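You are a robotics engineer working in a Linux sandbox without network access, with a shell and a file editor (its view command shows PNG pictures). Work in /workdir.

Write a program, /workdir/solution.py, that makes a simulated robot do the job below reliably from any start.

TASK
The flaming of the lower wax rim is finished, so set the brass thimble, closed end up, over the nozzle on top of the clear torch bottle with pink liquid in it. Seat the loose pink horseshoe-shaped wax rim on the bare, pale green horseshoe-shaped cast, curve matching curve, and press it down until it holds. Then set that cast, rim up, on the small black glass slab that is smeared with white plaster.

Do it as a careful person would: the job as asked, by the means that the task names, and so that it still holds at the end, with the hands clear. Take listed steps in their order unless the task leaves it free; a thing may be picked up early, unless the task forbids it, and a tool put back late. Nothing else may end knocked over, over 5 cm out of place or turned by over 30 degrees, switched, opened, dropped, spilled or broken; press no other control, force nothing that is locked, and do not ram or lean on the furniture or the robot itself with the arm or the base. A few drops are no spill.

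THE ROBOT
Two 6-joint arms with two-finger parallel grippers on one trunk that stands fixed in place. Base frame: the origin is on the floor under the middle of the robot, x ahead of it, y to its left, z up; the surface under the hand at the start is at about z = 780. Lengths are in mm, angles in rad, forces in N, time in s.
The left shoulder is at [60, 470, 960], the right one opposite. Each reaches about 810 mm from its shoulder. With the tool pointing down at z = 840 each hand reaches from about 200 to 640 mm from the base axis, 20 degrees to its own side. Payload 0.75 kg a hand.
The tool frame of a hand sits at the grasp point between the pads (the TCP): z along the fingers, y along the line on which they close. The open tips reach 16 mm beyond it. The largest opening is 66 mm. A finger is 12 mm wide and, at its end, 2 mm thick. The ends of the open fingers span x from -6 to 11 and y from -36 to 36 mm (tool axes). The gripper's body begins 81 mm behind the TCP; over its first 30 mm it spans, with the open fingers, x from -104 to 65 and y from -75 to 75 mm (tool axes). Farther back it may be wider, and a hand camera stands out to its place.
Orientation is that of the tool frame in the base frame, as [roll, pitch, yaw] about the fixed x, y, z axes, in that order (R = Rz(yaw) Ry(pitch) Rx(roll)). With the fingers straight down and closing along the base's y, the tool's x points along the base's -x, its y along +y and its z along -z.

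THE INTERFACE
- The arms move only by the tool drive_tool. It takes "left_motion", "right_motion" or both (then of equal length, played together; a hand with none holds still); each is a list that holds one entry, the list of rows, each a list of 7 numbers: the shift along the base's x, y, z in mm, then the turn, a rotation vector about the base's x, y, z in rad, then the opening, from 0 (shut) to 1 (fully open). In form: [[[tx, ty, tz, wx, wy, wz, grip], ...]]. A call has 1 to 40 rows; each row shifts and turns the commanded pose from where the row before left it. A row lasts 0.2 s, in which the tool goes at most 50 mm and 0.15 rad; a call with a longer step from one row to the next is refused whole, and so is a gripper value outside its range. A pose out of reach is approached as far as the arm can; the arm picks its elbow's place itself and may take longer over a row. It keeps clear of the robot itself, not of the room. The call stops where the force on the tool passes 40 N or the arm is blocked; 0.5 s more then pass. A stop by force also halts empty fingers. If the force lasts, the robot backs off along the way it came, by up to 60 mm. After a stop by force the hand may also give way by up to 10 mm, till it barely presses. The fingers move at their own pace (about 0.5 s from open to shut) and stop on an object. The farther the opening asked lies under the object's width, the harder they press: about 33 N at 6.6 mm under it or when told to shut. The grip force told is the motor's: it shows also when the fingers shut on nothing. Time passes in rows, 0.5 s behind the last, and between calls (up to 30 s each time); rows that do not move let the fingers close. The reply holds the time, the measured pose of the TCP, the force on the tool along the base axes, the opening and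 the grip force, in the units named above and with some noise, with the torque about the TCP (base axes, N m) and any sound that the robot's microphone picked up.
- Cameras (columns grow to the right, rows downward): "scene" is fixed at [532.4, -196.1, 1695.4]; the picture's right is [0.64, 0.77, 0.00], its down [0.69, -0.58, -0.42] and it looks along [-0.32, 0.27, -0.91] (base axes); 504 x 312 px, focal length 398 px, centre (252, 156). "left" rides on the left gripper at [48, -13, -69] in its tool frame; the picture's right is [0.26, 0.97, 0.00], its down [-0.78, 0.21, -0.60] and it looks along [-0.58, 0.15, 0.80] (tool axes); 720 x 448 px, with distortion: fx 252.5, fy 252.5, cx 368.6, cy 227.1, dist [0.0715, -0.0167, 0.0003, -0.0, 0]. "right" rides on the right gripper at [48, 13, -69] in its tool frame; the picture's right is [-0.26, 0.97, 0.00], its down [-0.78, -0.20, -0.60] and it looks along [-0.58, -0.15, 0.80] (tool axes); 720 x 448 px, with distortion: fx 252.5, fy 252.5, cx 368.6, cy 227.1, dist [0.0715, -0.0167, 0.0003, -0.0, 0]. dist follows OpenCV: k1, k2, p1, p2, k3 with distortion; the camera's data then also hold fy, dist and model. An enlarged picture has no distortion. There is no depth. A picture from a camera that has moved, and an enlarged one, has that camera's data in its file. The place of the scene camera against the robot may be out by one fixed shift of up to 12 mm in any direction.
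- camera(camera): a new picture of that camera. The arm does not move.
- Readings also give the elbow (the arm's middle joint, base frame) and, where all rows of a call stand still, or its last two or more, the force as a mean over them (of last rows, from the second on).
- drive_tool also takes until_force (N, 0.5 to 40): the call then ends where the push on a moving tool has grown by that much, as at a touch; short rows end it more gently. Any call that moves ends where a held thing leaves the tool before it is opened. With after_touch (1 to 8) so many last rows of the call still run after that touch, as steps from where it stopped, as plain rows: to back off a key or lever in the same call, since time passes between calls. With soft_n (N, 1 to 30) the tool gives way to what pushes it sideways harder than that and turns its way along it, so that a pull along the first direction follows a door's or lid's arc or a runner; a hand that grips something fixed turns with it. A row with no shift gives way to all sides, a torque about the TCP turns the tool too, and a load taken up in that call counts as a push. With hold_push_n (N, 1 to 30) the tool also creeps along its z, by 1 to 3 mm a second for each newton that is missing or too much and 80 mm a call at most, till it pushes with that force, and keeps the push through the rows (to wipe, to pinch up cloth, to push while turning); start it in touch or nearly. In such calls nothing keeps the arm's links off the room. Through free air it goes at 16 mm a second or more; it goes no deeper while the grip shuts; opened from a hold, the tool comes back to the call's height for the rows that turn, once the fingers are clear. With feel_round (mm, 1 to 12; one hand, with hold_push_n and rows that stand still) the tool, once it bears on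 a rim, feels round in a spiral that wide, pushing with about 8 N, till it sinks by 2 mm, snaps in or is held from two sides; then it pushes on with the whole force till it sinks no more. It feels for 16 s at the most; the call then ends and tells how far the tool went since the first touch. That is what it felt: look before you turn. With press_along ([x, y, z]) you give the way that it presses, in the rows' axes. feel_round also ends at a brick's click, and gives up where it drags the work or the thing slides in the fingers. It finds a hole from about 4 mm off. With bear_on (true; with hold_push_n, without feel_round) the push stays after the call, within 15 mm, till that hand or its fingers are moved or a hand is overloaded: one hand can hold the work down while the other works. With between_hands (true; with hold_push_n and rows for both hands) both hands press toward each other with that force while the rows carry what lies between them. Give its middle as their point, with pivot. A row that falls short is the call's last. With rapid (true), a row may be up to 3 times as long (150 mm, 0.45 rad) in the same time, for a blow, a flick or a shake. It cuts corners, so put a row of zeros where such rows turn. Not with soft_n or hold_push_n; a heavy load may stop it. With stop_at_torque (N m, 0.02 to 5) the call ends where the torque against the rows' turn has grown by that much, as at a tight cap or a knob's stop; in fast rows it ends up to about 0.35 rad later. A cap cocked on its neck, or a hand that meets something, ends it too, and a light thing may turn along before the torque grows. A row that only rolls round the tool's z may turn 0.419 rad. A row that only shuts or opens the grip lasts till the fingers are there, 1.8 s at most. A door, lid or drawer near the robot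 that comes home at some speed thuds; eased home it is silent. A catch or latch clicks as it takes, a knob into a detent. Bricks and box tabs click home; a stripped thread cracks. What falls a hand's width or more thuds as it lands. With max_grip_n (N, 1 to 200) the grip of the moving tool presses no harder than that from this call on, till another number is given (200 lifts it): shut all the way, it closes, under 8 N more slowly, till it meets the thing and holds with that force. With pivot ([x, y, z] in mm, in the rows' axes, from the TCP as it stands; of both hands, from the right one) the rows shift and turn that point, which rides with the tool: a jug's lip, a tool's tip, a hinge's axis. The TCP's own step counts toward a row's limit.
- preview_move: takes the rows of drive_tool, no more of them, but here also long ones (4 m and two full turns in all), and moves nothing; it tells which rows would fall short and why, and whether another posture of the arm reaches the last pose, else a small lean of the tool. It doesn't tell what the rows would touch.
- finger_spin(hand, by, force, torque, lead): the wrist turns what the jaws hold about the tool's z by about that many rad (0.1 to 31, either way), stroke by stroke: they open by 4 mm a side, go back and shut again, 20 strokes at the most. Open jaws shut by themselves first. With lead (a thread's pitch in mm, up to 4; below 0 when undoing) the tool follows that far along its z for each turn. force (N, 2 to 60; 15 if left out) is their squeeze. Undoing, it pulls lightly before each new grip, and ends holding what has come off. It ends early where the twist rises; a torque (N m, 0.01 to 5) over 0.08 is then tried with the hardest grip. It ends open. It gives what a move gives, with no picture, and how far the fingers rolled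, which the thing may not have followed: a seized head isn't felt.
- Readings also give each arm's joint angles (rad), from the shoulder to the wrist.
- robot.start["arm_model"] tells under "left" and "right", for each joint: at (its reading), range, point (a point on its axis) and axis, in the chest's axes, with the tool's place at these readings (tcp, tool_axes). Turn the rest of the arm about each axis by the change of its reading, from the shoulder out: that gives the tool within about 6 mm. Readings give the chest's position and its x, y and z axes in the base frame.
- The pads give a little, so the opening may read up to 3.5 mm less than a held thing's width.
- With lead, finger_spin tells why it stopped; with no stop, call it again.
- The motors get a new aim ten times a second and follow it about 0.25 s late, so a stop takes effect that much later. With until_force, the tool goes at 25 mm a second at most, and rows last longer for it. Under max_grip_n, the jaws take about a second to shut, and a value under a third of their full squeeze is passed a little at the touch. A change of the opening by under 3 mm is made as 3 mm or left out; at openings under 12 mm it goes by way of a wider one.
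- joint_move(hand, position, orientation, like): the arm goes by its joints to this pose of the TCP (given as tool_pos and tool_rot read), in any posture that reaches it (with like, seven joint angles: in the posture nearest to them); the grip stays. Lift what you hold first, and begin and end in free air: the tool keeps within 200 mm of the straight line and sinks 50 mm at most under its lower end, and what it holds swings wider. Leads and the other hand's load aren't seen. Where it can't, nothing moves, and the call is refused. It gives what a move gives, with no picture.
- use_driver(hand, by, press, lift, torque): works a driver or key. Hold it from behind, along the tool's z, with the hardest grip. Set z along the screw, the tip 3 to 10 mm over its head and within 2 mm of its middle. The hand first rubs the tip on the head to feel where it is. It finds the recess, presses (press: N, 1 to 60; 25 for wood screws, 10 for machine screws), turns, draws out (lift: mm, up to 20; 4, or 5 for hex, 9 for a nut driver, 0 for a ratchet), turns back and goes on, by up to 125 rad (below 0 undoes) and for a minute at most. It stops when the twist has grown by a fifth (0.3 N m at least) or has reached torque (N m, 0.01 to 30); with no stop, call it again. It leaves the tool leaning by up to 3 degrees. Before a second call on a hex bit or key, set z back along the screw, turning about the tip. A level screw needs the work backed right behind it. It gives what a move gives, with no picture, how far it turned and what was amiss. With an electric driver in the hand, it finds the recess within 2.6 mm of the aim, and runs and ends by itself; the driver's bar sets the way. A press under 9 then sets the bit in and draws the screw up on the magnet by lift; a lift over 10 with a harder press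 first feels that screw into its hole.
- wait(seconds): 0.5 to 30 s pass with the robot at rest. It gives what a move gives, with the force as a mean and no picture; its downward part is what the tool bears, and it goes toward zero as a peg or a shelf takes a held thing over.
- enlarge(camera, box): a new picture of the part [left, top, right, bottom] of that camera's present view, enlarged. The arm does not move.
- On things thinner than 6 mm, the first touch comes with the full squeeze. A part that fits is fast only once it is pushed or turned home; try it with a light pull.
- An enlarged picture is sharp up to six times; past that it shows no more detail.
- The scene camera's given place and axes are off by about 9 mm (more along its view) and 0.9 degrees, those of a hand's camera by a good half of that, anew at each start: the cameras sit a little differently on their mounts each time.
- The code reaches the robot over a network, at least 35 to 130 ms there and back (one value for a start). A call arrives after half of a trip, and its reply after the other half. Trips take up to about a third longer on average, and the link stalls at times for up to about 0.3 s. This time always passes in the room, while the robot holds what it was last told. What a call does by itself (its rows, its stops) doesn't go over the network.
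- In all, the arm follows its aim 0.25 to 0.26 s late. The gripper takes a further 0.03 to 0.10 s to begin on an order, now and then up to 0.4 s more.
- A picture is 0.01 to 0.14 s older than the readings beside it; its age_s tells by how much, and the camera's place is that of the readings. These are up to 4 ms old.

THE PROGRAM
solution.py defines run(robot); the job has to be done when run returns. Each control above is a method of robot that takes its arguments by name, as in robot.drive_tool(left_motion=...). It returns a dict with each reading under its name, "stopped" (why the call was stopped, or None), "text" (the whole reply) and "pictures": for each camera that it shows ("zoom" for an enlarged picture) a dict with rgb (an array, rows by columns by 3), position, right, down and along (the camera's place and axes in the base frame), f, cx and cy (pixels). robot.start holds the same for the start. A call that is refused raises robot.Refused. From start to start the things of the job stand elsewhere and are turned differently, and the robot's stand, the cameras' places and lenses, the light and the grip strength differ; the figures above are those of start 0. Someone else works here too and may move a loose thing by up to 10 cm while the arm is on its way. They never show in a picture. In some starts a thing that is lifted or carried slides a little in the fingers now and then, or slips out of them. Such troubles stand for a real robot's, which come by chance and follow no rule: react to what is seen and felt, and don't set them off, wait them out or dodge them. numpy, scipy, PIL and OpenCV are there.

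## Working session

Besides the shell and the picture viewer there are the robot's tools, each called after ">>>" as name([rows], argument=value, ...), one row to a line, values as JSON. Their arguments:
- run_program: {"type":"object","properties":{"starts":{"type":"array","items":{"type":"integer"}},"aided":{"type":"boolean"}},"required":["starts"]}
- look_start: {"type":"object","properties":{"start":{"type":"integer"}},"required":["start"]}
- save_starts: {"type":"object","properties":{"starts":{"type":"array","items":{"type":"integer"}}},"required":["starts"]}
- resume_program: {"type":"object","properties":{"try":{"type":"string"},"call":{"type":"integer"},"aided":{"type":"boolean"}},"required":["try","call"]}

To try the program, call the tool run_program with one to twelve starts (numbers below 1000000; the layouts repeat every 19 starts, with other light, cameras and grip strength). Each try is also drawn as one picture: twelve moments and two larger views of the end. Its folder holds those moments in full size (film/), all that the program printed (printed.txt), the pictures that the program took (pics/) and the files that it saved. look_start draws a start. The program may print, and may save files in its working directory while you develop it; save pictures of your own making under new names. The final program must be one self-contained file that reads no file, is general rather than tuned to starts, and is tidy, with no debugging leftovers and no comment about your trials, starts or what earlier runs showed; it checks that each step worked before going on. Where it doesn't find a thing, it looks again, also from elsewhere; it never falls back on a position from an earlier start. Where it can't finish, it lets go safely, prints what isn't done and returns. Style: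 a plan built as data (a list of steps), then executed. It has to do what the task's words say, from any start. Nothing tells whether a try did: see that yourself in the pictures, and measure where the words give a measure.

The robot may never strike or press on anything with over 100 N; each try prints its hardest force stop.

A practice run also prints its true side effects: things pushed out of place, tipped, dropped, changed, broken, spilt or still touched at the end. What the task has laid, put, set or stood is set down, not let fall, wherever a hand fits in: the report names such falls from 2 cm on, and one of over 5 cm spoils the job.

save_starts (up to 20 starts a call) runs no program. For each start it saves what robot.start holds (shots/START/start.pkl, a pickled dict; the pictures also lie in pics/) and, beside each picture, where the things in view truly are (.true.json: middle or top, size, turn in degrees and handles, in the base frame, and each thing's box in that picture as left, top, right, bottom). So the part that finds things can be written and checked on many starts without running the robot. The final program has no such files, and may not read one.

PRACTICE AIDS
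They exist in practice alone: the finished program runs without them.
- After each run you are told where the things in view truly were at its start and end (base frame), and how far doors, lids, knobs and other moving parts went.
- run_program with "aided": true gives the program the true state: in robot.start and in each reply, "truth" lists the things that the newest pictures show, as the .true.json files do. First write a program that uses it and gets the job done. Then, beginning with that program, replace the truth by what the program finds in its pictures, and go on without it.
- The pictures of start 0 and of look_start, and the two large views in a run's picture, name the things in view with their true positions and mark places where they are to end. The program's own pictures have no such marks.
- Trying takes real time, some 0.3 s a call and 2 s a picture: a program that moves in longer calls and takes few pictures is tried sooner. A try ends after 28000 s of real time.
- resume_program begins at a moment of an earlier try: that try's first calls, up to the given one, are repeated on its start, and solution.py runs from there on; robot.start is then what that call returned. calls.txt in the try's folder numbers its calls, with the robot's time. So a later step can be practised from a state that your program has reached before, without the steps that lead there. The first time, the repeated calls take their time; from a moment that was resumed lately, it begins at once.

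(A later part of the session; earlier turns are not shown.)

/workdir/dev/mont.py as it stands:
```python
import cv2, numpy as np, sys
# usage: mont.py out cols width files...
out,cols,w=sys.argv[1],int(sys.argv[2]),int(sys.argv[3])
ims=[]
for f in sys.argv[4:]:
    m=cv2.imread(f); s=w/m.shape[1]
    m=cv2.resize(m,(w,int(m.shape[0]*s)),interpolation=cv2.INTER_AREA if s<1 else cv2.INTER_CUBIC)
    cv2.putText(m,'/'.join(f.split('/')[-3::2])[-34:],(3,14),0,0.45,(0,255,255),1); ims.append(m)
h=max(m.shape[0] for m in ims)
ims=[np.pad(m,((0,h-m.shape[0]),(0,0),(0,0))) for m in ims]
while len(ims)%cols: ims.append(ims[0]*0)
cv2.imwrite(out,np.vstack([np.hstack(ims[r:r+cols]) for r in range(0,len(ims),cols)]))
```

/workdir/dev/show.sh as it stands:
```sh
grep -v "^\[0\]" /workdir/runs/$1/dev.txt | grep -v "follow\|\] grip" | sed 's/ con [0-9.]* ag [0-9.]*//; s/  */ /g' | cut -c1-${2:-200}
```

>>> run_program(starts=[1,2,4,5,6,8,9,10,11,13,14,15], aided=true)

```text
start 1: the program ran to its end; ended at 117 s after 93 calls; force stops 0; side effects: none; picture: runs/017_start1/film.png
truly, at the start (base frame, mm): tall snuffing thimble middle [406.0, -63.0, 797.0], turned 179.0 degrees; torch head middle [523.0, 46.0, 916.0], turned 26.0 degrees; lower jaw cast middle [321.0, 214.0, 791.0], turned 102.0 degrees; mixing slab middle [527.0, 168.0, 782.0], turned -154.0 degrees; lower wax rim middle [394.0, 70.0, 790.0], turned -90.0 degrees; alcohol torch middle [523.0, 46.0, 843.0], turned 26.0 degrees; plaster lump middle [507.0, 130.0, 789.0], turned -151.0 degrees; hot rim plate middle [620.0, -84.0, 789.0], turned -87.0 degrees
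truly, at the end (base frame, mm): tall snuffing thimble middle [522.0, 45.0, 926.0], turned 160.0 degrees; torch head middle [523.0, 46.0, 916.0], turned 26.0 degrees; lower jaw cast middle [552.0, 180.0, 796.0], turned 41.0 degrees; mixing slab middle [527.0, 168.0, 782.0], turned -154.0 degrees; lower wax rim middle [555.0, 176.0, 809.0], turned 41.0 degrees; plaster lump middle [507.0, 130.0, 789.0], turned -151.0 degrees
truly, parts that move: top drawer slides from 0 (shut) to 320 (open) mm: 0 at the start, 0 to 0 on the way, 0 at the end; curing box door turns from 0 (shut) to 115 (open) degrees: 0 at the start, 0 to 0 on the way, 0 at the end; tooth box lid turns from 0 (shut) to 170 (open) degrees: -0 at the start, -0 to -0 on the way, -0 at the end; tooth box lid turns from 0 (shut) to 170 (open) degrees: -0 at the start, -0 to -0 on the way, -0 at the end; tooth box lid turns from 0 (shut) to 170 (open) degrees: -0 at the start, -0 to -0 on the way, -0 at the end; tooth box lid turns from 0 (shut) to 170 (open) degrees: -0 at the start, -0 to -0 on the way, -0 at the end; tooth box lid turns from 0 (shut) to 170 (open) degrees: -0 at the start, -0 to -0 on the way, -0 at the end; pliers handle turns from 0 (shut) to -22 (open) degrees: 0 at the start, 0 to 0 on the way, 0 at the end

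start 2: the program ran to its end; ended at 114 s after 87 calls; force stops 0; side effects: none; picture: runs/017_start2/film.png
truly, at the start (base frame, mm): tall snuffing thimble middle [437.0, 7.0, 797.0], turned 104.0 degrees; torch head middle [351.0, -140.0, 916.0], turned 95.0 degrees; lower jaw cast middle [334.0, 252.0, 791.0], turned 36.0 degrees; mixing slab middle [468.0, 109.0, 782.0], turned 80.0 degrees; alcohol torch middle [351.0, -140.0, 843.0], turned 95.0 degrees; lower wax rim middle [344.0, 20.0, 790.0], turned -90.0 degrees; plaster lump middle [449.0, 147.0, 789.0], turned 83.0 degrees; hot rim plate middle [570.0, -134.0, 789.0], turned -87.0 degrees; wax stick middle [679.0, 243.0, 785.0], turned -117.0 degrees; wax spatula middle [684.0, 280.0, 790.0], turned -130.0 degrees; wax stick middle [694.0, 239.0, 786.0], turned -120.0 degrees
truly, at the end (base frame, mm): tall snuffing thimble middle [350.0, -140.0, 926.0], turned 94.0 degrees; torch head middle [351.0, -140.0, 916.0], turned 96.0 degrees; lower jaw cast middle [476.0, 83.0, 796.0], turned 36.0 degrees; mixing slab middle [468.0, 109.0, 782.0], turned 80.0 degrees; alcohol torch middle [351.0, -140.0, 843.0], turned 96.0 degrees; plaster lump middle [449.0, 147.0, 789.0], turned 83.0 degrees; sponge middle [555.0, -350.0, 796.0]; lower wax rim middle [479.0, 79.0, 809.0], turned 35.0 degrees
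truly, parts that move: tooth box lid turns from 0 (shut) to 170 (open) degrees: -0 at the start, -0 to -0 on the way, -0 at the end; tooth box lid turns from 0 (shut) to 170 (open) degrees: -0 at the start, -0 to -0 on the way, -0 at the end; tooth box lid turns from 0 (shut) to 170 (open) degrees: -0 at the start, -0 to -0 on the way, -0 at the end; curing box door turns from 0 (shut) to 115 (open) degrees: 0 at the start, 0 to 0 on the way, 0 at the end; pliers handle turns from 0 (shut) to -22 (open) degrees: 0 at the start, 0 to 0 on the way, 0 at the end

start 4: the program ran to its end; ended at 156 s after 101 calls; force stops 0; side effects: none; picture: runs/017_start4/film.png
truly, at the start (base frame, mm): tall snuffing thimble middle [381.0, -140.0, 797.0], turned 137.0 degrees; torch head middle [442.0, -58.0, 916.0], turned 113.0 degrees; lower jaw cast middle [359.0, 186.0, 791.0], turned -112.0 degrees; mixing slab middle [509.0, 83.0, 782.0], turned 101.0 degrees; alcohol torch middle [442.0, -58.0, 843.0], turned 113.0 degrees; lower wax rim middle [344.0, 20.0, 790.0], turned -90.0 degrees; plaster lump middle [478.0, 112.0, 789.0], turned 104.0 degrees; hot rim plate middle [570.0, -134.0, 789.0], turned -87.0 degrees
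truly, at the end (base frame, mm): tall snuffing thimble middle [442.0, -57.0, 926.0], turned -144.0 degrees; torch head middle [442.0, -58.0, 916.0], turned 114.0 degrees; lower jaw cast middle [522.0, 63.0, 796.0], turned 41.0 degrees; mixing slab middle [509.0, 83.0, 782.0], turned 101.0 degrees; alcohol torch middle [442.0, -58.0, 843.0], turned 114.0 degrees; sponge middle [555.0, -350.0, 796.0]; plaster lump middle [478.0, 112.0, 789.0], turned 104.0 degrees
truly, parts that move: curing box door turns from 0 (shut) to 115 (open) degrees: 0 at the start, 0 to 0 on the way, 0 at the end; start button slides from 0 (shut) to 3 (open) mm: -0 at the start, -0 to -0 on the way, -0 at the end; tooth box lid turns from 0 (shut) to 170 (open) degrees: -0 at the start, -0 to -0 on the way, -0 at the end; tooth box lid turns from 0 (shut) to 170 (open) degrees: -0 at the start, -0 to -0 on the way, -0 at the end; tooth box lid turns from 0 (shut) to 170 (open) degrees: -0 at the start, -0 to -0 on the way, -0 at the end; tooth box lid turns from 0 (shut) to 170 (open) degrees: -0 at the start, -0 to -0 on the way, -0 at the end; pliers handle turns from 0 (shut) to -22 (open) degrees: 0 at the start, 0 to 0 on the way, 0 at the end
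the thimble did not come to rest on the torch

start 5: the program ran to its end; ended at 174 s after 142 calls; force stops 0; side effects: none; picture: runs/017_start5/film.png
truly, at the start (base frame, mm): tall snuffing thimble middle [251.0, -69.0, 797.0], turned -23.0 degrees; torch head middle [466.0, -72.0, 916.0], turned -44.0 degrees; lower jaw cast middle [287.0, 270.0, 791.0], turned -82.0 degrees; mixing slab middle [474.0, 124.0, 782.0], turned 29.0 degrees; lower wax rim middle [344.0, 70.0, 790.0], turned -90.0 degrees; alcohol torch middle [466.0, -72.0, 843.0], turned -44.0 degrees; plaster lump middle [491.0, 163.0, 789.0], turned 32.0 degrees; hot rim plate middle [570.0, -84.0, 789.0], turned -87.0 degrees; sponge middle [555.0, -300.0, 796.0]
truly, at the end (base frame, mm): tall snuffing thimble middle [463.0, -71.0, 926.0], turned -129.0 degrees; torch head middle [466.0, -72.0, 916.0], turned -44.0 degrees; lower jaw cast middle [452.0, 110.0, 796.0], turned -135.0 degrees; mixing slab middle [474.0, 124.0, 782.0], turned 30.0 degrees; lower wax rim middle [448.0, 114.0, 809.0], turned -135.0 degrees; plaster lump middle [491.0, 163.0, 789.0], turned 33.0 degrees; alcohol torch middle [466.0, -72.0, 843.0], turned -44.0 degrees; sponge middle [555.0, -300.0, 796.0]
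truly, parts that move: curing box door turns from 0 (shut) to 115 (open) degrees: 0 at the start, 0 to 0 on the way, 0 at the end; start button slides from 0 (shut) to 3 (open) mm: -0 at the start, -0 to -0 on the way, -0 at the end; tooth box lid turns from 0 (shut) to 170 (open) degrees: -0 at the start, -0 to -0 on the way, -0 at the end; tooth box lid turns from 0 (shut) to 170 (open) degrees: -0 at the start, -0 to -0 on the way, -0 at the end; tooth box lid turns from 0 (shut) to 170 (open) degrees: -0 at the start, -0 to -0 on the way, -0 at the end; tooth box lid turns from 0 (shut) to 170 (open) degrees: -0 at the start, -0 to -0 on the way, -0 at the end; pliers handle turns from 0 (shut) to -22 (open) degrees: 0 at the start, 0 to 0 on the way, 0 at the end
stopped in row 7 (left hand): the held thing left the tool; the commanded pose is now the measured one
stopped in row 13 (left hand): the held thing left the tool; the commanded pose is now the measured one
stopped in row 3 (left hand): the held thing left the tool; the commanded pose is now the measured one

start 6: the program ran to its end; ended at 120 s after 95 calls; force stops 0; side effects: none; picture: runs/017_start6/film.png
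truly, at the start (base frame, mm): tall snuffing thimble middle [279.0, 17.0, 797.0], turned -81.0 degrees; torch head middle [480.0, -85.0, 916.0], turned -172.0 degrees; lower jaw cast middle [362.0, 164.0, 791.0], turned 142.0 degrees; mixing slab middle [505.0, 125.0, 782.0], turned 33.0 degrees; lower wax rim middle [344.0, 20.0, 790.0], turned -90.0 degrees; alcohol torch middle [480.0, -85.0, 843.0], turned -172.0 degrees; plaster lump middle [520.0, 164.0, 789.0], turned 36.0 degrees; hot rim plate middle [570.0, -134.0, 789.0], turned -87.0 degrees; wax stick middle [679.0, 243.0, 785.0], turned -117.0 degrees; wax spatula middle [684.0, 280.0, 790.0], turned -130.0 degrees; wax stick middle [694.0, 239.0, 786.0], turned -120.0 degrees
truly, at the end (base frame, mm): tall snuffing thimble middle [480.0, -85.0, 926.0], turned -71.0 degrees; torch head middle [480.0, -85.0, 916.0], turned -172.0 degrees; lower jaw cast middle [482.0, 110.0, 796.0], turned -133.0 degrees; mixing slab middle [505.0, 125.0, 782.0], turned 33.0 degrees; lower wax rim middle [478.0, 113.0, 809.0], turned -133.0 degrees; sponge middle [555.0, -350.0, 796.0]; alcohol torch middle [480.0, -85.0, 843.0], turned -172.0 degrees; plaster lump middle [520.0, 164.0, 789.0], turned 36.0 degrees
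truly, parts that move: curing box door turns from 0 (shut) to 115 (open) degrees: 0 at the start, 0 to 0 on the way, 0 at the end; tooth box lid turns from 0 (shut) to 170 (open) degrees: -0 at the start, -0 to -0 on the way, -0 at the end; tooth box lid turns from 0 (shut) to 170 (open) degrees: -0 at the start, -0 to -0 on the way, -0 at the end; tooth box lid turns from 0 (shut) to 170 (open) degrees: -0 at the start, -0 to -0 on the way, -0 at the end; tooth box lid turns from 0 (shut) to 170 (open) degrees: -0 at the start, -0 to -0 on the way, -0 at the end; pliers handle turns from 0 (shut) to -22 (open) degrees: 0 at the start, 0 to 0 on the way, 0 at the end; tooth box lid turns from 0 (shut) to 170 (open) degrees: -0 at the start, -0 to -0 on the way, -0 at the end

start 8: the program ran to its end; ended at 120 s after 88 calls; force stops 0; side effects: none; picture: runs/017_start8/film.png
truly, at the start (base frame, mm): tall snuffing thimble middle [340.0, -263.0, 797.0], turned 153.0 degrees; torch head middle [406.0, -211.0, 916.0], turned 79.0 degrees; lower jaw cast middle [302.0, 124.0, 791.0], turned 140.0 degrees; mixing slab middle [496.0, 133.0, 782.0], turned -96.0 degrees; alcohol torch middle [406.0, -211.0, 843.0], turned 79.0 degrees; lower wax rim middle [344.0, -30.0, 790.0], turned -90.0 degrees; hot rim plate middle [570.0, -184.0, 789.0], turned -87.0 degrees; plaster lump middle [518.0, 96.0, 789.0], turned -93.0 degrees; sponge middle [555.0, -400.0, 796.0]
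truly, at the end (base frame, mm): tall snuffing thimble middle [406.0, -212.0, 926.0], turned -28.0 degrees; torch head middle [406.0, -211.0, 916.0], turned 79.0 degrees; lower jaw cast middle [487.0, 163.0, 796.0], turned -125.0 degrees; mixing slab middle [496.0, 133.0, 782.0], turned -96.0 degrees; alcohol torch middle [406.0, -211.0, 843.0], turned 79.0 degrees; lower wax rim middle [483.0, 166.0, 809.0], turned -126.0 degrees; sponge middle [555.0, -400.0, 796.0]; hot rim plate middle [570.0, -184.0, 789.0], turned -87.0 degrees
truly, parts that move: curing box door turns from 0 (shut) to 115 (open) degrees: 0 at the start, 0 to 0 on the way, 0 at the end; start button slides from 0 (shut) to 3 (open) mm: -0 at the start, -0 to -0 on the way, -0 at the end; tooth box lid turns from 0 (shut) to 170 (open) degrees: -0 at the start, -0 to -0 on the way, -0 at the end; dial turns from 0 (shut) to 355 (open) degrees: 0 at the start, 0 to 0 on the way, 0 at the end; pliers handle turns from 0 (shut) to -22 (open) degrees: 0 at the start, 0 to 0 on the way, 0 at the end

start 9: the program ran to its end; ended at 109 s after 88 calls; force stops 0; side effects: none; picture: runs/017_start9/film.png
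truly, at the start (base frame, mm): tall snuffing thimble middle [275.0, -106.0, 797.0], turned -94.0 degrees; torch head middle [426.0, -127.0, 916.0], turned -97.0 degrees; lower jaw cast middle [336.0, 253.0, 791.0], turned -27.0 degrees; mixing slab middle [482.0, 77.0, 782.0], turned 146.0 degrees; alcohol torch middle [426.0, -127.0, 843.0], turned -96.0 degrees; lower wax rim middle [344.0, 20.0, 790.0], turned -90.0 degrees; plaster lump middle [440.0, 75.0, 789.0], turned 149.0 degrees; hot rim plate middle [570.0, -134.0, 789.0], turned -87.0 degrees; sponge middle [555.0, -350.0, 796.0]
truly, at the end (base frame, mm): tall snuffing thimble middle [425.0, -129.0, 926.0], turned -80.0 degrees; torch head middle [426.0, -127.0, 916.0], turned -96.0 degrees; lower jaw cast middle [504.0, 80.0, 796.0], turned -138.0 degrees; mixing slab middle [482.0, 77.0, 782.0], turned 146.0 degrees; alcohol torch middle [426.0, -127.0, 843.0], turned -96.0 degrees; sponge middle [555.0, -350.0, 796.0]; plaster lump middle [440.0, 75.0, 789.0], turned 149.0 degrees; lower wax rim middle [501.0, 83.0, 809.0], turned -138.0 degrees
truly, parts that move: curing box door turns from 0 (shut) to 115 (open) degrees: 0 at the start, 0 to 0 on the way, 0 at the end; tooth box lid turns from 0 (shut) to 170 (open) degrees: -0 at the start, -0 to -0 on the way, -0 at the end; tooth box lid turns from 0 (shut) to 170 (open) degrees: -0 at the start, -0 to -0 on the way, -0 at the end; start button slides from 0 (shut) to 3 (open) mm: -0 at the start, -0 to -0 on the way, -0 at the end; tooth box lid turns from 0 (shut) to 170 (open) degrees: -0 at the start, -0 to -0 on the way, -0 at the end; pliers handle turns from 0 (shut) to -22 (open) degrees: 0 at the start, 0 to 0 on the way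, 0 at the end

start 10: the program ran to its end; ended at 141 s after 109 calls; force stops 0; side effects: none; picture: runs/017_start10/film.png
truly, at the start (base frame, mm): tall snuffing thimble middle [372.0, -84.0, 797.0], turned 132.0 degrees; torch head middle [401.0, -193.0, 916.0], turned 62.0 degrees; lower jaw cast middle [318.0, 251.0, 791.0], turned -13.0 degrees; mixing slab middle [469.0, 158.0, 782.0], turned 137.0 degrees; plaster lump middle [427.0, 163.0, 789.0], turned 140.0 degrees; lower wax rim middle [344.0, 20.0, 790.0], turned -90.0 degrees; alcohol torch middle [401.0, -193.0, 843.0], turned 62.0 degrees; hot rim plate middle [570.0, -134.0, 789.0], turned -87.0 degrees
truly, at the end (base frame, mm): tall snuffing thimble middle [401.0, -193.0, 926.0], turned 118.0 degrees; torch head middle [401.0, -193.0, 916.0], turned 62.0 degrees; lower jaw cast middle [496.0, 151.0, 796.0], turned 62.0 degrees; mixing slab middle [469.0, 158.0, 782.0], turned 137.0 degrees; alcohol torch middle [401.0, -193.0, 843.0], turned 62.0 degrees; plaster lump middle [427.0, 163.0, 789.0], turned 140.0 degrees; lower wax rim middle [500.0, 149.0, 809.0], turned 62.0 degrees; sponge middle [555.0, -350.0, 796.0]
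truly, parts that move: tooth box lid turns from 0 (shut) to 170 (open) degrees: -0 at the start, -0 to -0 on the way, -0 at the end; curing box door turns from 0 (shut) to 115 (open) degrees: 0 at the start, 0 to 0 on the way, 0 at the end; tooth box lid turns from 0 (shut) to 170 (open) degrees: -0 at the start, -0 to -0 on the way, -0 at the end; tooth box lid turns from 0 (shut) to 170 (open) degrees: -0 at the start, -0 to -0 on the way, -0 at the end; pliers handle turns from 0 (shut) to -22 (open) degrees: 0 at the start, 0 to 0 on the way, 0 at the end; tooth box lid turns from 0 (shut) to 170 (open) degrees: -0 at the start, -0 to -0 on the way, -0 at the end
the thimble is not where it was

start 11: the program ran to its end; ended at 121 s after 89 calls; force stops 0; side effects: none; picture: runs/017_start11/film.png
truly, at the start (base frame, mm): tall snuffing thimble middle [340.0, -172.0, 797.0], turned 47.0 degrees; torch head middle [427.0, -108.0, 916.0], turned -47.0 degrees; lower jaw cast middle [421.0, 217.0, 791.0], turned 177.0 degrees; mixing slab middle [484.0, 62.0, 782.0], turned -120.0 degrees; alcohol torch middle [427.0, -108.0, 843.0], turned -47.0 degrees; lower wax rim middle [344.0, 20.0, 790.0], turned -90.0 degrees; plaster lump middle [489.0, 20.0, 789.0], turned -117.0 degrees; hot rim plate middle [570.0, -134.0, 789.0], turned -87.0 degrees; sponge middle [555.0, -350.0, 796.0]
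truly, at the end (base frame, mm): tall snuffing thimble middle [428.0, -109.0, 926.0], turned 19.0 degrees; torch head middle [427.0, -108.0, 916.0], turned -47.0 degrees; lower jaw cast middle [490.0, 92.0, 796.0], turned -150.0 degrees; mixing slab middle [484.0, 62.0, 782.0], turned -120.0 degrees; alcohol torch middle [427.0, -108.0, 843.0], turned -47.0 degrees; sponge middle [555.0, -350.0, 796.0]; lower wax rim middle [488.0, 97.0, 809.0], turned -150.0 degrees
truly, parts that move: curing box door turns from 0 (shut) to 115 (open) degrees: 0 at the start, 0 to 0 on the way, 0 at the end; tooth box lid turns from 0 (shut) to 170 (open) degrees: -0 at the start, -0 to -0 on the way, -0 at the end; tooth box lid turns from 0 (shut) to 170 (open) degrees: -0 at the start, -0 to -0 on the way, -0 at the end; start button slides from 0 (shut) to 3 (open) mm: -0 at the start, -0 to -0 on the way, -0 at the end; tooth box lid turns from 0 (shut) to 170 (open) degrees: -0 at the start, -0 to -0 on the way, -0 at the end; tooth box lid turns from 0 (shut) to 170 (open) degrees: -0 at the start, -0 to -0 on the way, -0 at the end; pliers handle turns from 0 (shut) to -22 (open) degrees: 0 at the start, 0 to 0 on the way, 0 at the end

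start 13: the program ran to its end; ended at 132 s after 102 calls; force stops 0; side effects: none; picture: runs/017_start13/film.png
truly, at the start (base frame, mm): tall snuffing thimble middle [322.0, -180.0, 797.0], turned 17.0 degrees; torch head middle [377.0, -87.0, 916.0], turned -92.0 degrees; lower jaw cast middle [330.0, 115.0, 791.0], turned -54.0 degrees; mixing slab middle [469.0, 171.0, 782.0], turned -160.0 degrees; alcohol torch middle [377.0, -87.0, 843.0], turned -92.0 degrees; plaster lump middle [446.0, 136.0, 789.0], turned -157.0 degrees; lower wax rim middle [344.0, 20.0, 790.0], turned -90.0 degrees; hot rim plate middle [570.0, -134.0, 789.0], turned -87.0 degrees
truly, at the end (base frame, mm): tall snuffing thimble middle [377.0, -88.0, 926.0], turned -117.0 degrees; torch head middle [377.0, -87.0, 916.0], turned -92.0 degrees; lower jaw cast middle [476.0, 189.0, 796.0], turned -100.0 degrees; mixing slab middle [469.0, 171.0, 782.0], turned -160.0 degrees; alcohol torch middle [377.0, -87.0, 843.0], turned -92.0 degrees; lower wax rim middle [471.0, 190.0, 809.0], turned -101.0 degrees; plaster lump middle [446.0, 136.0, 789.0], turned -157.0 degrees; sponge middle [555.0, -350.0, 796.0]
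truly, parts that move: curing box door turns from 0 (shut) to 115 (open) degrees: 0 at the start, 0 to 0 on the way, 0 at the end; tooth box lid turns from 0 (shut) to 170 (open) degrees: -0 at the start, -0 to -0 on the way, -0 at the end; tooth box lid turns from 0 (shut) to 170 (open) degrees: -0 at the start, -0 to -0 on the way, -0 at the end; tooth box lid turns from 0 (shut) to 170 (open) degrees: -0 at the start, -0 to -0 on the way, -0 at the end; pliers handle turns from 0 (shut) to -22 (open) degrees: 0 at the start, 0 to 0 on the way, 0 at the end

start 14: the program ran to its end; ended at 114 s after 99 calls; force stops 0; side effects: none; picture: runs/017_start14/film.png
truly, at the start (base frame, mm): tall snuffing thimble middle [470.0, -19.0, 797.0], turned 86.0 degrees; torch head middle [444.0, -166.0, 916.0], turned -126.0 degrees; lower jaw cast middle [409.0, 276.0, 791.0], turned -53.0 degrees; mixing slab middle [500.0, 129.0, 782.0], turned 172.0 degrees; alcohol torch middle [444.0, -166.0, 843.0], turned -126.0 degrees; lower wax rim middle [394.0, 20.0, 790.0], turned -90.0 degrees; plaster lump middle [463.0, 109.0, 789.0], turned 175.0 degrees; hot rim plate middle [620.0, -134.0, 789.0], turned -87.0 degrees
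truly, at the end (base frame, mm): tall snuffing thimble middle [445.0, -169.0, 926.0], turned 97.0 degrees; torch head middle [444.0, -166.0, 916.0], turned -126.0 degrees; lower jaw cast middle [515.0, 142.0, 796.0], turned -128.0 degrees; mixing slab middle [500.0, 129.0, 782.0], turned 172.0 degrees; alcohol torch middle [444.0, -166.0, 843.0], turned -126.0 degrees; lower wax rim middle [511.0, 145.0, 809.0], turned -128.0 degrees; plaster lump middle [463.0, 109.0, 789.0], turned 175.0 degrees
truly, parts that move: tooth box lid turns from 0 (shut) to 170 (open) degrees: -0 at the start, -0 to -0 on the way, -0 at the end; tooth box lid turns from 0 (shut) to 170 (open) degrees: -0 at the start, -0 to -0 on the way, -0 at the end; tooth box lid turns from 0 (shut) to 170 (open) degrees: -0 at the start, -0 to -0 on the way, -0 at the end; curing box door turns from 0 (shut) to 115 (open) degrees: 0 at the start, 0 to 0 on the way, 0 at the end; start button slides from 0 (shut) to 3 (open) mm: -0 at the start, -0 to -0 on the way, -0 at the end; pliers handle turns from 0 (shut) to -22 (open) degrees: 0 at the start, 0 to 0 on the way, 0 at the end
the thimble is not where it was

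start 15: the program ran to its end; ended at 138 s after 101 calls; force stops 0; side effects: none; picture: runs/017_start15/film.png
truly, at the start (base frame, mm): tall snuffing thimble middle [251.0, -9.0, 797.0], turned 176.0 degrees; torch head middle [425.0, -67.0, 916.0], turned 145.0 degrees; lower jaw cast middle [372.0, 218.0, 791.0], turned 69.0 degrees; mixing slab middle [478.0, 86.0, 782.0], turned -13.0 degrees; alcohol torch middle [425.0, -67.0, 843.0], turned 145.0 degrees; lower wax rim middle [344.0, 20.0, 790.0], turned -90.0 degrees; plaster lump middle [517.0, 103.0, 789.0], turned -10.0 degrees; hot rim plate middle [570.0, -134.0, 789.0], turned -87.0 degrees
truly, at the end (base frame, mm): tall snuffing thimble middle [426.0, -68.0, 926.0], turned 167.0 degrees; torch head middle [425.0, -67.0, 916.0], turned 145.0 degrees; lower jaw cast middle [455.0, 81.0, 796.0], turned 77.0 degrees; mixing slab middle [478.0, 86.0, 782.0], turned -13.0 degrees; alcohol torch middle [425.0, -67.0, 843.0], turned 145.0 degrees; sponge middle [555.0, -350.0, 796.0]; lower wax rim middle [460.0, 80.0, 809.0], turned 77.0 degrees
truly, parts that move: top drawer slides from 0 (shut) to 320 (open) mm: 0 at the start, 0 to 0 on the way, 0 at the end; tooth box lid turns from 0 (shut) to 170 (open) degrees: -0 at the start, -0 to -0 on the way, -0 at the end; curing box door turns from 0 (shut) to 115 (open) degrees: 0 at the start, 0 to 0 on the way, 0 at the end; tooth box lid turns from 0 (shut) to 170 (open) degrees: -0 at the start, -0 to -0 on the way, -0 at the end; tooth box lid turns from 0 (shut) to 170 (open) degrees: -0 at the start, -0 to -0 on the way, -0 at the end; pliers handle turns from 0 (shut) to -22 (open) degrees: 0 at the start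, 0 to 0 on the way, 0 at the end
the thimble is not where it was
```

```bash
cd /workdir; python3 dev/sum.py 017
```

```text
017_start1 [1]v003 thimble merit 0.57; [2]v006 torch merit 0.65; [55] SNAP; [64]touch6; [65]touch9; [87]v066 cast with the rim sur 9
017_start2 [3]v009 rim merit 0.54; [49] SNAP; [81]v062 cast with the rim sur 8
017_start4 [3]v008 rim merit 0.58; [31]v028 thimble sur 6; [32] T: the thimble did not come to rest on the torch; [63]v050 rim merit 0.66; [65] SNAP; [69]v054 rim sur 29
017_start5 [40] STOP stopped in row 7 (left hand): the held thing left the tool; the commanded pose is now the measured o; [40] T: stopped in row 7 (left hand): the held thing left the tool; the commanded pose is now the measured one; [46]v035 rej rim right 0.00; [46]v036 rej rim scene 0.47; [57] STOP stopped in row 13 (left hand): the held thing left the tool; the commanded pose is now the measured ; [57] T: stopped in row 13 (left hand): the held thing left the tool; the commanded pose is now the measured on; [63]v043 rej rim right 0.00; [72] STOP stopped in row 3 (left hand): the held thing left the tool; the commanded pose is now the measured o; [72] T: stopped in row 3 (left hand): the held thing left the tool; the commanded pose is now the measured one; [78]v048 rej rim right 0.00; [78]v049 rej rim scene 0.18; [106] SNAP; [107]v070 rim sur 5
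017_start6 [1]v003 thimble merit 0.59; [53] SNAP; [57]v047 rim sur 13
017_start8 [18]route-2.04; [52] SNAP
017_start9 [1]v003 thimble merit 0.52; [25]touch6; [26]v026 thimble sur 11; [49] SNAP; [53]v044 rim sur 9
017_start10 [8]v016 rej thimble right 0.00; [8] T: the thimble is not where it was; [12]v017 rej thimble scene 0.42; [17]v018 rej thimble scene 0.45; [22]v020 rej thimble left 0.00; [73] SNAP; [103]v070 cast with the rim sur 6
017_start11 [28]touch6; [53] SNAP; [54]v042 rim sur 5; [57]v044 rim sur 14; [83]v060 cast with the rim sur 15
017_start13 [4]v012 cast merit 0.65; [21]v022 thimble sur 5; [23]v024 thimble sur 5; [27]v028 thimble sur 5; [29]v030 thimble sur 6; [31]v032 thimble sur 5; [33]v034 thimble sur 6; [60] SNAP; [64]v054 rim sur 20
017_start14 [5]v015 slab merit 0.50; [8]v016 thimble sur 5; [10]v017 rej thimble right 0.00; [10] T: the thimble is not where it was; [15]v019 rej thimble left 0.00; [15]v020 thimble merit 0.52; [35]v032 thimble sur 8; [38]v034 thimble sur 5; [62] SNAP; [66]v053 rim sur 9
017_start15 [1]v003 thimble merit 0.49; [3]v009 rim merit 0.67; [10]v017 rej thimble right 0.07; [10] T: the thimble is not where it was; [15]v018 rej thimble scene 0.61; [16]v020 rej thimble left 0.66; [57] SNAP; [61]v048 rim sur 5; [66]touch6; [93]v068 rej thimble scene 1.00; [98]v071 rej thimble left 0.00
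```

```bash
cd /workdir; f(){ bash dev/show.sh $1 $4 | awk -F'[][]' -v a=$2 -v b=$3 '$2>=a && $2<=b' | grep -v "route\|view\|align" | sed 's/accept //; s/merit //'; echo; }; f 017_start5 33 90 150; f 017_start4 24 36 175;  f 017_start4 63 74 175
```

```text
[33] v031 rim left 1.00 len 418 sur 0.92 at [345.7 72.5 790.3] yaw -90.4 tilt 0.1 TRUE [344.0, 70.0, 790.0] -90.0 0
[35] v032 rim left 1.00 len 416 sur 0.93 at [345.9 72.3 790.3] yaw -90.4 tilt 0.1 TRUE [344.0, 70.0, 790.0] -90.0 0
[37] width 47.20 9.00
[39] v033 rim left 1.00 len 284 sur 0.74 at [346.6 72.9 811.1] yaw -89.7 tilt 0.6 rel [ 0.2 0.2 27.4] miss [-0.2 0.3 -1. 0.7 -0.3 0.7] TR
[40] STOP stopped in row 7 (left hand): the held thing left the tool; the commanded pose is now the measured one [297.8 159.2 857.9]
[40] TROUBLE stopped in row 7 (left hand): the held thing left the tool; the commanded pose is now the measured one
[45] candidate rim left 0.37 0.78 [343.5 115.7]
[46] v034 rim left 1.00 len 297 sur 0.44 at [344.7 114.5 788.4] yaw -103.6 tilt 0.6 TRUE [343.0, 113.0, 790.0] -103.0 0
[46] reject v035 rim right 0.00 len 0
[46] reject v036 rim scene 0.47 len 511
[46] grasp 0.12 left [ -0.6 0.1 -57. ]
[48] v037 rim left 1.00 len 412 sur 1.76 at [344.5 114.6 789.1] yaw -103.3 tilt 0.2 TRUE [343.0, 113.0, 790.0] -103.0 0
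[50] v038 rim left 1.00 len 422 sur 0.83 at [344.7 114.4 789.3] yaw -103.3 tilt 0.2 TRUE [343.0, 113.0, 790.0] -103.0 0
[52] v039 rim left 1.00 len 420 sur 0.75 at [344.6 114.4 789.4] yaw -103.3 tilt 0.3 TRUE [343.0, 113.0, 790.0] -103.0 0
[54] width 46.80 8.90
[56] v040 rim left 1.00 len 279 sur 0.67 at [344.5 114. 812.4] yaw -103.5 tilt 1.0 rel [-0. 0.4 26.5] miss [-0.4 0.4 -0.9 1.1 -0.1 0.2] T
[57] STOP stopped in row 13 (left hand): the held thing left the tool; the commanded pose is now the measured one [307.2 299.8 863.2]
[57] TROUBLE stopped in row 13 (left hand): the held thing left the tool; the commanded pose is now the measured one
[62] candidate rim scene 0.35 0.77 [356.2 252. ]
[63] v041 rim scene 1.00 len 259 sur 0.41 at [356.4 252.7 790.1] yaw -97.2 tilt 1.2 TRUE [354.0, 252.0, 790.0] -97.0 0
[63] v042 rim left 0.71 len 338 sur 2.08 at [354.7 252.3 785.6] yaw -97.2 tilt 0.7 TRUE [354.0, 252.0, 790.0] -97.0 0
[63] reject v043 rim right 0.00 len 0
[63] grasp 0.79 left [ -8.1 0.5 -56.4]
[65] v044 rim left 0.99 len 377 sur 2.87 at [352.8 251.5 788.1] yaw -97.2 tilt 0.7 TRUE [354.0, 252.0, 790.0] -97.0 0
[67] v045 rim left 0.98 len 420 sur 1.53 at [352.5 251.3 788.8] yaw -97.3 tilt 1.1 TRUE [354.0, 252.0, 790.0] -97.0 0
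[69] v046 rim left 1.00 len 411 sur 1.19 at [352.3 251.4 788.7] yaw -97.3 tilt 0.9 TRUE [354.0, 252.0, 790.0] -97.0 0
[71] width 47.60 9.40
[72] STOP stopped in row 3 (left hand): the held thing left the tool; the commanded pose is now the measured one [358.5 249.6 831.5]
[72] TROUBLE stopped in row 3 (left hand): the held thing left the tool; the commanded pose is now the measured one
[77] candidate rim left 0.48 0.90 [356. 250.3]
[78] v047 rim left 1.00 len 412 sur 0.39 at [355.9 250.9 788.5] yaw -96.5 tilt 0.5 TRUE [358.0, 251.0, 790.0] -96.0 0
[78] reject v048 rim right 0.00 len 0
[78] reject v049 rim scene 0.18 len 303
[78] grasp 0.42 left [ 0.2 -0.5 -57. ]
[80] v050 rim left 1.00 len 409 sur 0.91 at [356.1 251.1 788.5] yaw -96.5 tilt 0.5 TRUE [358.0, 251.0, 790.0] -96.0 0
[82] v051 rim left 1.00 len 416 sur 0.51 at [356.2 251. 788.5] yaw -96.4 tilt 0.3 TRUE [358.0, 251.0, 790.0] -96.0 0
[84] v052 rim left 0.99 len 419 sur 0.73 at [356.4 251.1 788.6] yaw -96.4 tilt 0.3 TRUE [358.0, 251.0, 790.0] -96.0 0
[86] width 45.80 9.20
[88] v053 rim left 1.00 len 271 sur 0.80 at [357.7 253. 811.9] yaw -95.6 tilt 1.2 rel [-1.6 0.2 26. ] miss [-0.2 0.5 -1.4 1. -0.4 0.8] TR
[90] v054 rim left 1.00 len 277 sur 0.80 at [325.5 227.7 837.3] yaw -82.3 tilt 0.4 rel [-1.6 0.2 26.1] miss [-0.2 0.5 -1.5 1. -0.4 1. ] T
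[90] v055 cast left 1.00 len 328 sur 2.09 at [284.8 269.4 790.6] yaw -82.0 tilt 0.2 TRUE [287.0, 270.0, 791.0] -82.0 0

[24] v022 thimble right 0.98 len 127 sur 0.41 at [450.6 -87.8 973. ] yaw 55.8 tilt 0.9 rel [-4.2 0.1 26.4] miss [-0.4 -0.2 -0.5 -0.6 -0.2 0.4] TRUE [446.0, -87.0,
[24] v023 torch right 0.97 len 1031 sur 1.67 at [444.8 -58. 842.7] yaw -2.7 tilt 0.2 TRUE [442.0, -58.0, 843.0] 113.0 0
[26] v024 thimble right 0.96 len 153 sur 4.42 at [443.8 -57.2 962.8] yaw 56.8 tilt 0.8 rel [-4.4 -0.3 26.7] miss [-0.7 0.1 -0.8 0.3 0.2 -0.1] TRUE [441.0, -57.0, 
[26] v025 torch right 0.99 len 396 sur 2.63 at [444.3 -58.2 842.7] yaw -2.4 tilt 0.3 TRUE [442.0, -58.0, 843.0] 113.0 0
[28] v026 thimble right 0.94 len 125 sur 0.42 at [443.7 -58.4 942.4] yaw 57.6 tilt 0.4 rel [-4.3 -0.1 26.5] miss [-0.6 -0.1 -0.6 -0. 0.1 0. ] TRUE [442.0, -58.0, 
[28] v027 torch right 0.99 len 378 sur 1.19 at [444.3 -58.3 842.7] yaw -2.3 tilt 0.3 TRUE [442.0, -58.0, 843.0] 113.0 0
[29] touch 0 [-0.7 -0.1 1. ] [2.1, 2.2, 5.8]
[30] touch 3.00 [-0.3 1. 0.4] [9.1, 7.6, 11.3]
[31] v028 thimble right 1.00 len 159 sur 6.50 at [442.7 -59.2 924.7] yaw 57.3 tilt 7.7 rel [-9. -0.6 25.8] miss [-4.6 -0.7 -0.7 -1.3 8.5 -0.4] TRUE [441.0, -57.0,
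[31] v029 torch right 0.95 len 327 sur 0.99 at [444.4 -58.2 842.7] yaw -2.3 tilt 0.3 TRUE [442.0, -58.0, 843.0] 114.0 0
[31] rel [-4.1 0.1 -0.3 -1.4 7.7 -0.4]
[32] TROUBLE the thimble did not come to rest on the torch
[34] v030 thimble right 0.87 len 134 sur 3.30 at [ 445.9 -118.3 978.8] yaw 72.0 tilt 3.9 rel [-7.2 -1.1 26.6] miss [-2.9 0.3 -0.9 0.7 5.3 -0.8] TRUE [444.0, -117.
[34] v031 torch right 0.95 len 1080 sur 1.59 at [444.5 -58.1 842.7] yaw -2.3 tilt 0.3 TRUE [442.0, -58.0, 843.0] 114.0 0
[36] v032 thimble right 1.00 len 131 sur 4.37 at [442.6 -57.2 965.2] yaw 73.4 tilt 3.3 rel [-5.3 -0.8 26.7] miss [-1. 0.5 -0.5 0.9 2.2 -0.3] TRUE [441.0, -57.0, 9
[36] v033 torch right 0.98 len 200 sur 0.62 at [444.5 -58.2 842.7] yaw -2.3 tilt 0.3 TRUE [442.0, -58.0, 843.0] 114.0 0

[63] v050 rim left 0.66 len 284 sur 4.00 at [356.6 187.2 814.4] yaw -111.7 tilt 0.2 rel [ 3.5 0.5 27. ] miss [-0.5 0.7 -0.7 0.7 0.4 0.1] TRUE [353.0, 188.0, 815.0
[63] v051 cast left 1.00 len 152 sur 1.00 at [360.5 185.2 790.6] yaw -111.7 tilt 0.0 TRUE [359.0, 186.0, 791.0] -112.0 0
[64] touch 0 [-0.4 0.1 0.6] [0.3, 0.4, 7.2]
[65] TEXT ['heard: snap']
[65] touch 3.00 [-0.3 -0.4 -0.4] [1.8, -1.2, 9.6]
[66] v052 rim left 1.00 len 282 sur 1.35 at [357.2 186.2 803. ] yaw -111.6 tilt 0.3 rel [ 3.5 0.5 26.9] miss [-0.5 0.6 -0.5 0.6 0.4 0.1] TRUE [353.0, 188.0, 804.0
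[66] v053 cast left 1.00 len 167 sur 1.94 at [359.8 185.1 790.5] yaw -111.6 tilt 0.0 TRUE [358.0, 186.0, 791.0] -111.0 0
[66] rel [-0.3 0.1 -0.2 -0.1 -0.3 0.1]
[67] press 5 [-2.3 1.6 -1.8] [0.3, 0.7, 7.8] 46.20 9.30
[69] v054 rim left 1.00 len 262 sur 29.39 at [357.1 187.2 803.4] yaw -111.6 tilt 0.3 rel [ 0.7 0.6 25.1] miss [-0.1 2.5 2.1 0.7 0.3 0.1] TRUE [354.0, 189.0, 804.0
[69] v055 cast left 1.00 len 152 sur 1.21 at [359.8 185.2 790.5] yaw -111.6 tilt 0.0 TRUE [359.0, 187.0, 791.0] -112.0 0
[69] rel [-0.4 0.1 0. 0.2 0.3 0. ]
[71] v056 rim left 1.00 len 263 sur 0.27 at [356.9 187.5 819.5] yaw -111.4 tilt 0.4 rel [ 0.8 0.6 25. ] miss [-0.1 2.5 2.2 0.6 0.3 0.1] TRUE [354.0, 189.0, 821.0]
[71] v057 cast left 1.00 len 152 sur 0.47 at [359.4 186. 806.5] yaw -111.5 tilt 0.2 rel [ 0.6 2.8 -13.1] miss [-0. 0. -0. 0.2 0.1 -0. ] TRUE [358.0, 187.0, 807.0]
[72] touch 0 [-0.9 0.7 -0.1] [2.7, -2.1, 7.4]
[73] touch 3.00 [-0.5 0.6 -0.2] [1.7, -1.3, 14.3]
```

```bash
cd /workdir/runs; python3 ../dev/mont.py ../dev/m.png 4 480 017_start4/v024_thimble.jpg 017_start4/v026_thimble.jpg 017_start4/v028_thimble.jpg 017_start9/v026_thimble.jpg 017_start13/v022_thimble.jpg 017_start13/v024_thimble.jpg 017_start13/v030_thimble.jpg 017_start14/v032_thimble.jpg 017_start10/v017_thimble.jpg 017_start10/v018_thimble.jpg 017_start15/v018_thimble.jpg 017_start4/v050_rim.jpg; cd ..; f(){ bash dev/show.sh $1 $4 | awk -F'[][]' -v a=$2 -v b=$3 '$2>=a && $2<=b' | grep -v "route\|view\|align\|torch" | sed 's/accept //; s/merit //'; echo; }; f 017_start13 16 38 190; f 017_start9 22 30 190;  f 017_start1 60 68 170
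```

```text
[16] v019 thimble right 1.00 len 127 sur 0.31 at [ 324.1 -182.2 819.4] yaw 0.3 tilt 0.3 rel [-3.6 -0.2 28.5] miss [-0.3 0.1 -0.4 0.3 0.3 0. ] TRUE [322.0, -181.0, 820.0] 17.0 1
[19] v020 thimble right 0.99 len 123 sur 0.31 at [344.4 -84.3 968.6] yaw -131.1 tilt 3.0 rel [-3.7 -0.2 28.6] miss [-0.3 0.1 -0.6 0.4 0.3 0.1] TRUE [343.0, -84.0, 969.0] -114.0 
[21] v022 thimble right 0.95 len 152 sur 5.20 at [375. -85.2 962.5] yaw -133.1 tilt 11.3 rel [-10.6 -0.8 28.3] miss [ 1. -6.5 -1.5 -11. -1.6 -0.5] TRUE [377.0, -86.0, 965.0] -11
[23] v024 thimble right 0.98 len 128 sur 5.05 at [377.5 -89.5 965.2] yaw -131.7 tilt 10.6 rel [-4.3 -0.3 29.2] miss [-1.1 6. 2.1 11. 1.8 0.9] TRUE [378.0, -89.0, 966.0] -115.0 1
[25] v026 thimble right 0.95 len 152 sur 4.99 at [377.4 -88.5 961.4] yaw -134.3 tilt 1.0 rel [-5.2 -1.1 30.1] miss [-1.8 5.5 0.9 10. 3. 0.1] TRUE [378.0, -89.0, 964.0] -116.0 1
[27] v028 thimble right 0.97 len 161 sur 5.47 at [373.9 -86.8 944.1] yaw -133.8 tilt 10.3 rel [-10.9 -1.5 28.7] miss [ 0.9 -6. -0.6 -10.4 -1.5 -0.7] TRUE [378.0, -89.0, 946.0] -
[29] v030 thimble right 0.98 len 125 sur 6.42 at [377.3 -88.8 946.7] yaw -131.4 tilt 10.5 rel [-4.5 -0.4 29.4] miss [-0.7 6. 2.4 11. 1. 1.5] TRUE [379.0, -89.0, 948.0] -115.0 11
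[31] v032 thimble right 0.96 len 159 sur 5.31 at [375. -85.5 942.3] yaw -133.9 tilt 10.9 rel [-10.9 -1.2 28.5] miss [ 0.8 -6.4 -1. -11.1 -1.4 -0.7] TRUE [378.0, -87.0, 944.0] -1
[33] v034 thimble right 0.98 len 127 sur 5.86 at [377.4 -88.5 947.8] yaw -132.1 tilt 11.2 rel [-4.5 -0.3 29.4] miss [-0.8 6.1 2.3 11.1 1.2 1.2] TRUE [379.0, -88.0, 949.0] -116.0
[34] touch 0 [ 0.1 -0.1 0.3] [8.7, 13.9, -0.7]
[35] touch 3.00 [ 0.3 -0.2 0.2] [9.9, 17.1, 4.2]
[36] v036 thimble right 0.84 len 126 sur 1.47 at [375.7 -87.9 925.5] yaw -133.1 tilt 0.2 rel [-4.5 -0.1 29.3] miss [-0.6 6.1 2.3 11.1 0.8 1.5] TRUE [377.0, -88.0, 926.0] -117.0 
[36] rel [ 0.4 0.4 0.3 0.1 -0.2 0.2]

[22] v024 thimble right 1.00 len 120 sur 0.42 at [ 430.4 -125.3 944.6] yaw 9.7 tilt 0.3 rel [ 0.3 -0.3 27.7] miss [ 0.2 -0.2 -0.3 0.1 -0.3 0. ] TRUE [425.0, -128.0, 945.0] -81.0
[23] touch 0 [-0.5 -1.3 0.8] [1.4, 1.8, 6.7]
[24] touch 3.00 [-0.2 -1.1 -1. ] [8.7, 8.3, 12.0]
[25] touch 6.00 [ 0.1 -1.4 -3. ] [6.9, 8.4, 12.2]
[26] v026 thimble right 1.00 len 124 sur 10.76 at [ 431.2 -125.9 924.7] yaw 10.0 tilt 0.1 rel [ 0. -0.4 25.4] miss [ 0.2 0.1 2.2 -0. 0.4 -0. ] TRUE [425.0, -129.0, 926.0] -80.0 
[26] rel [ 0.1 -0.9 -0.6 0.1 0.1 0.2]
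[29] v029 thimble right 1.00 len 193 sur 0.15 at [ 430.3 -126.1 924.8] yaw 10.0 tilt 0.5 rel [ -0. -1.2 127.9] miss [-0.4 -0.2 0.1 0.1 -0.3 0. ] TRUE [425.0, -129.0, 926.0] -80.
[29] rel [ -0. -1.2 127.9 0.2 -0.2 15.2]
[29] grasp 0.17 left [ 8.6 0. -56.4]

[61] v052 rim left 0.92 len 264 sur 2.55 at [319.1 217. 819.6] yaw 102.7 tilt 0.3 rel [ 1.9 0.3 26.6] miss [ 0.3 -0.6 0.1 0.1 -0.3 0.8] TRUE [325.0, 214.0, 8
[61] v053 cast left 0.99 len 262 sur 0.54 at [314.9 216.2 806.4] yaw 103.0 tilt 0.3 rel [ 0.2 4.3 -13.2] miss [ 0. 0.2 -0.1 0.1 -0.2 0.1] TRUE [320.0, 213.0,
[62] touch 0 [ 0.1 -0.2 -0.3] [3.4, -2.5, 9.3]
[63] touch 3.00 [ 0.7 -0.2 -1.5] [1.6, -1.1, 10.6]
[64] touch 6.00 [ 1.5 0.2 -4.3] [-3.6, 4.4, 8.0]
[65] touch 9.00 [ 1.8 0.5 -5.2] [4.7, -0.9, 17.8]
[68] v054 cast left 0.84 len 263 sur 0.69 at [315.4 219.2 790.5] yaw 105.7 tilt 0.0 TRUE [320.0, 216.0, 791.0] 105.0 0
[68] v055 rim left 0.98 len 355 sur 1.83 at [319.3 220.4 803.8] yaw 105.8 tilt 0.7 rel [ 0.1 -4.3 13.4] miss [ 0.2 -0.2 5.2 0.1 -0.4 0.3] TRUE [325.0, 218.0,
[68] rel [ 0.1 -4.3 13.4 -0.7 -0.1 0. ]
[68] grasp 0.13 left [ 8.2 2.3 -56.4]
```

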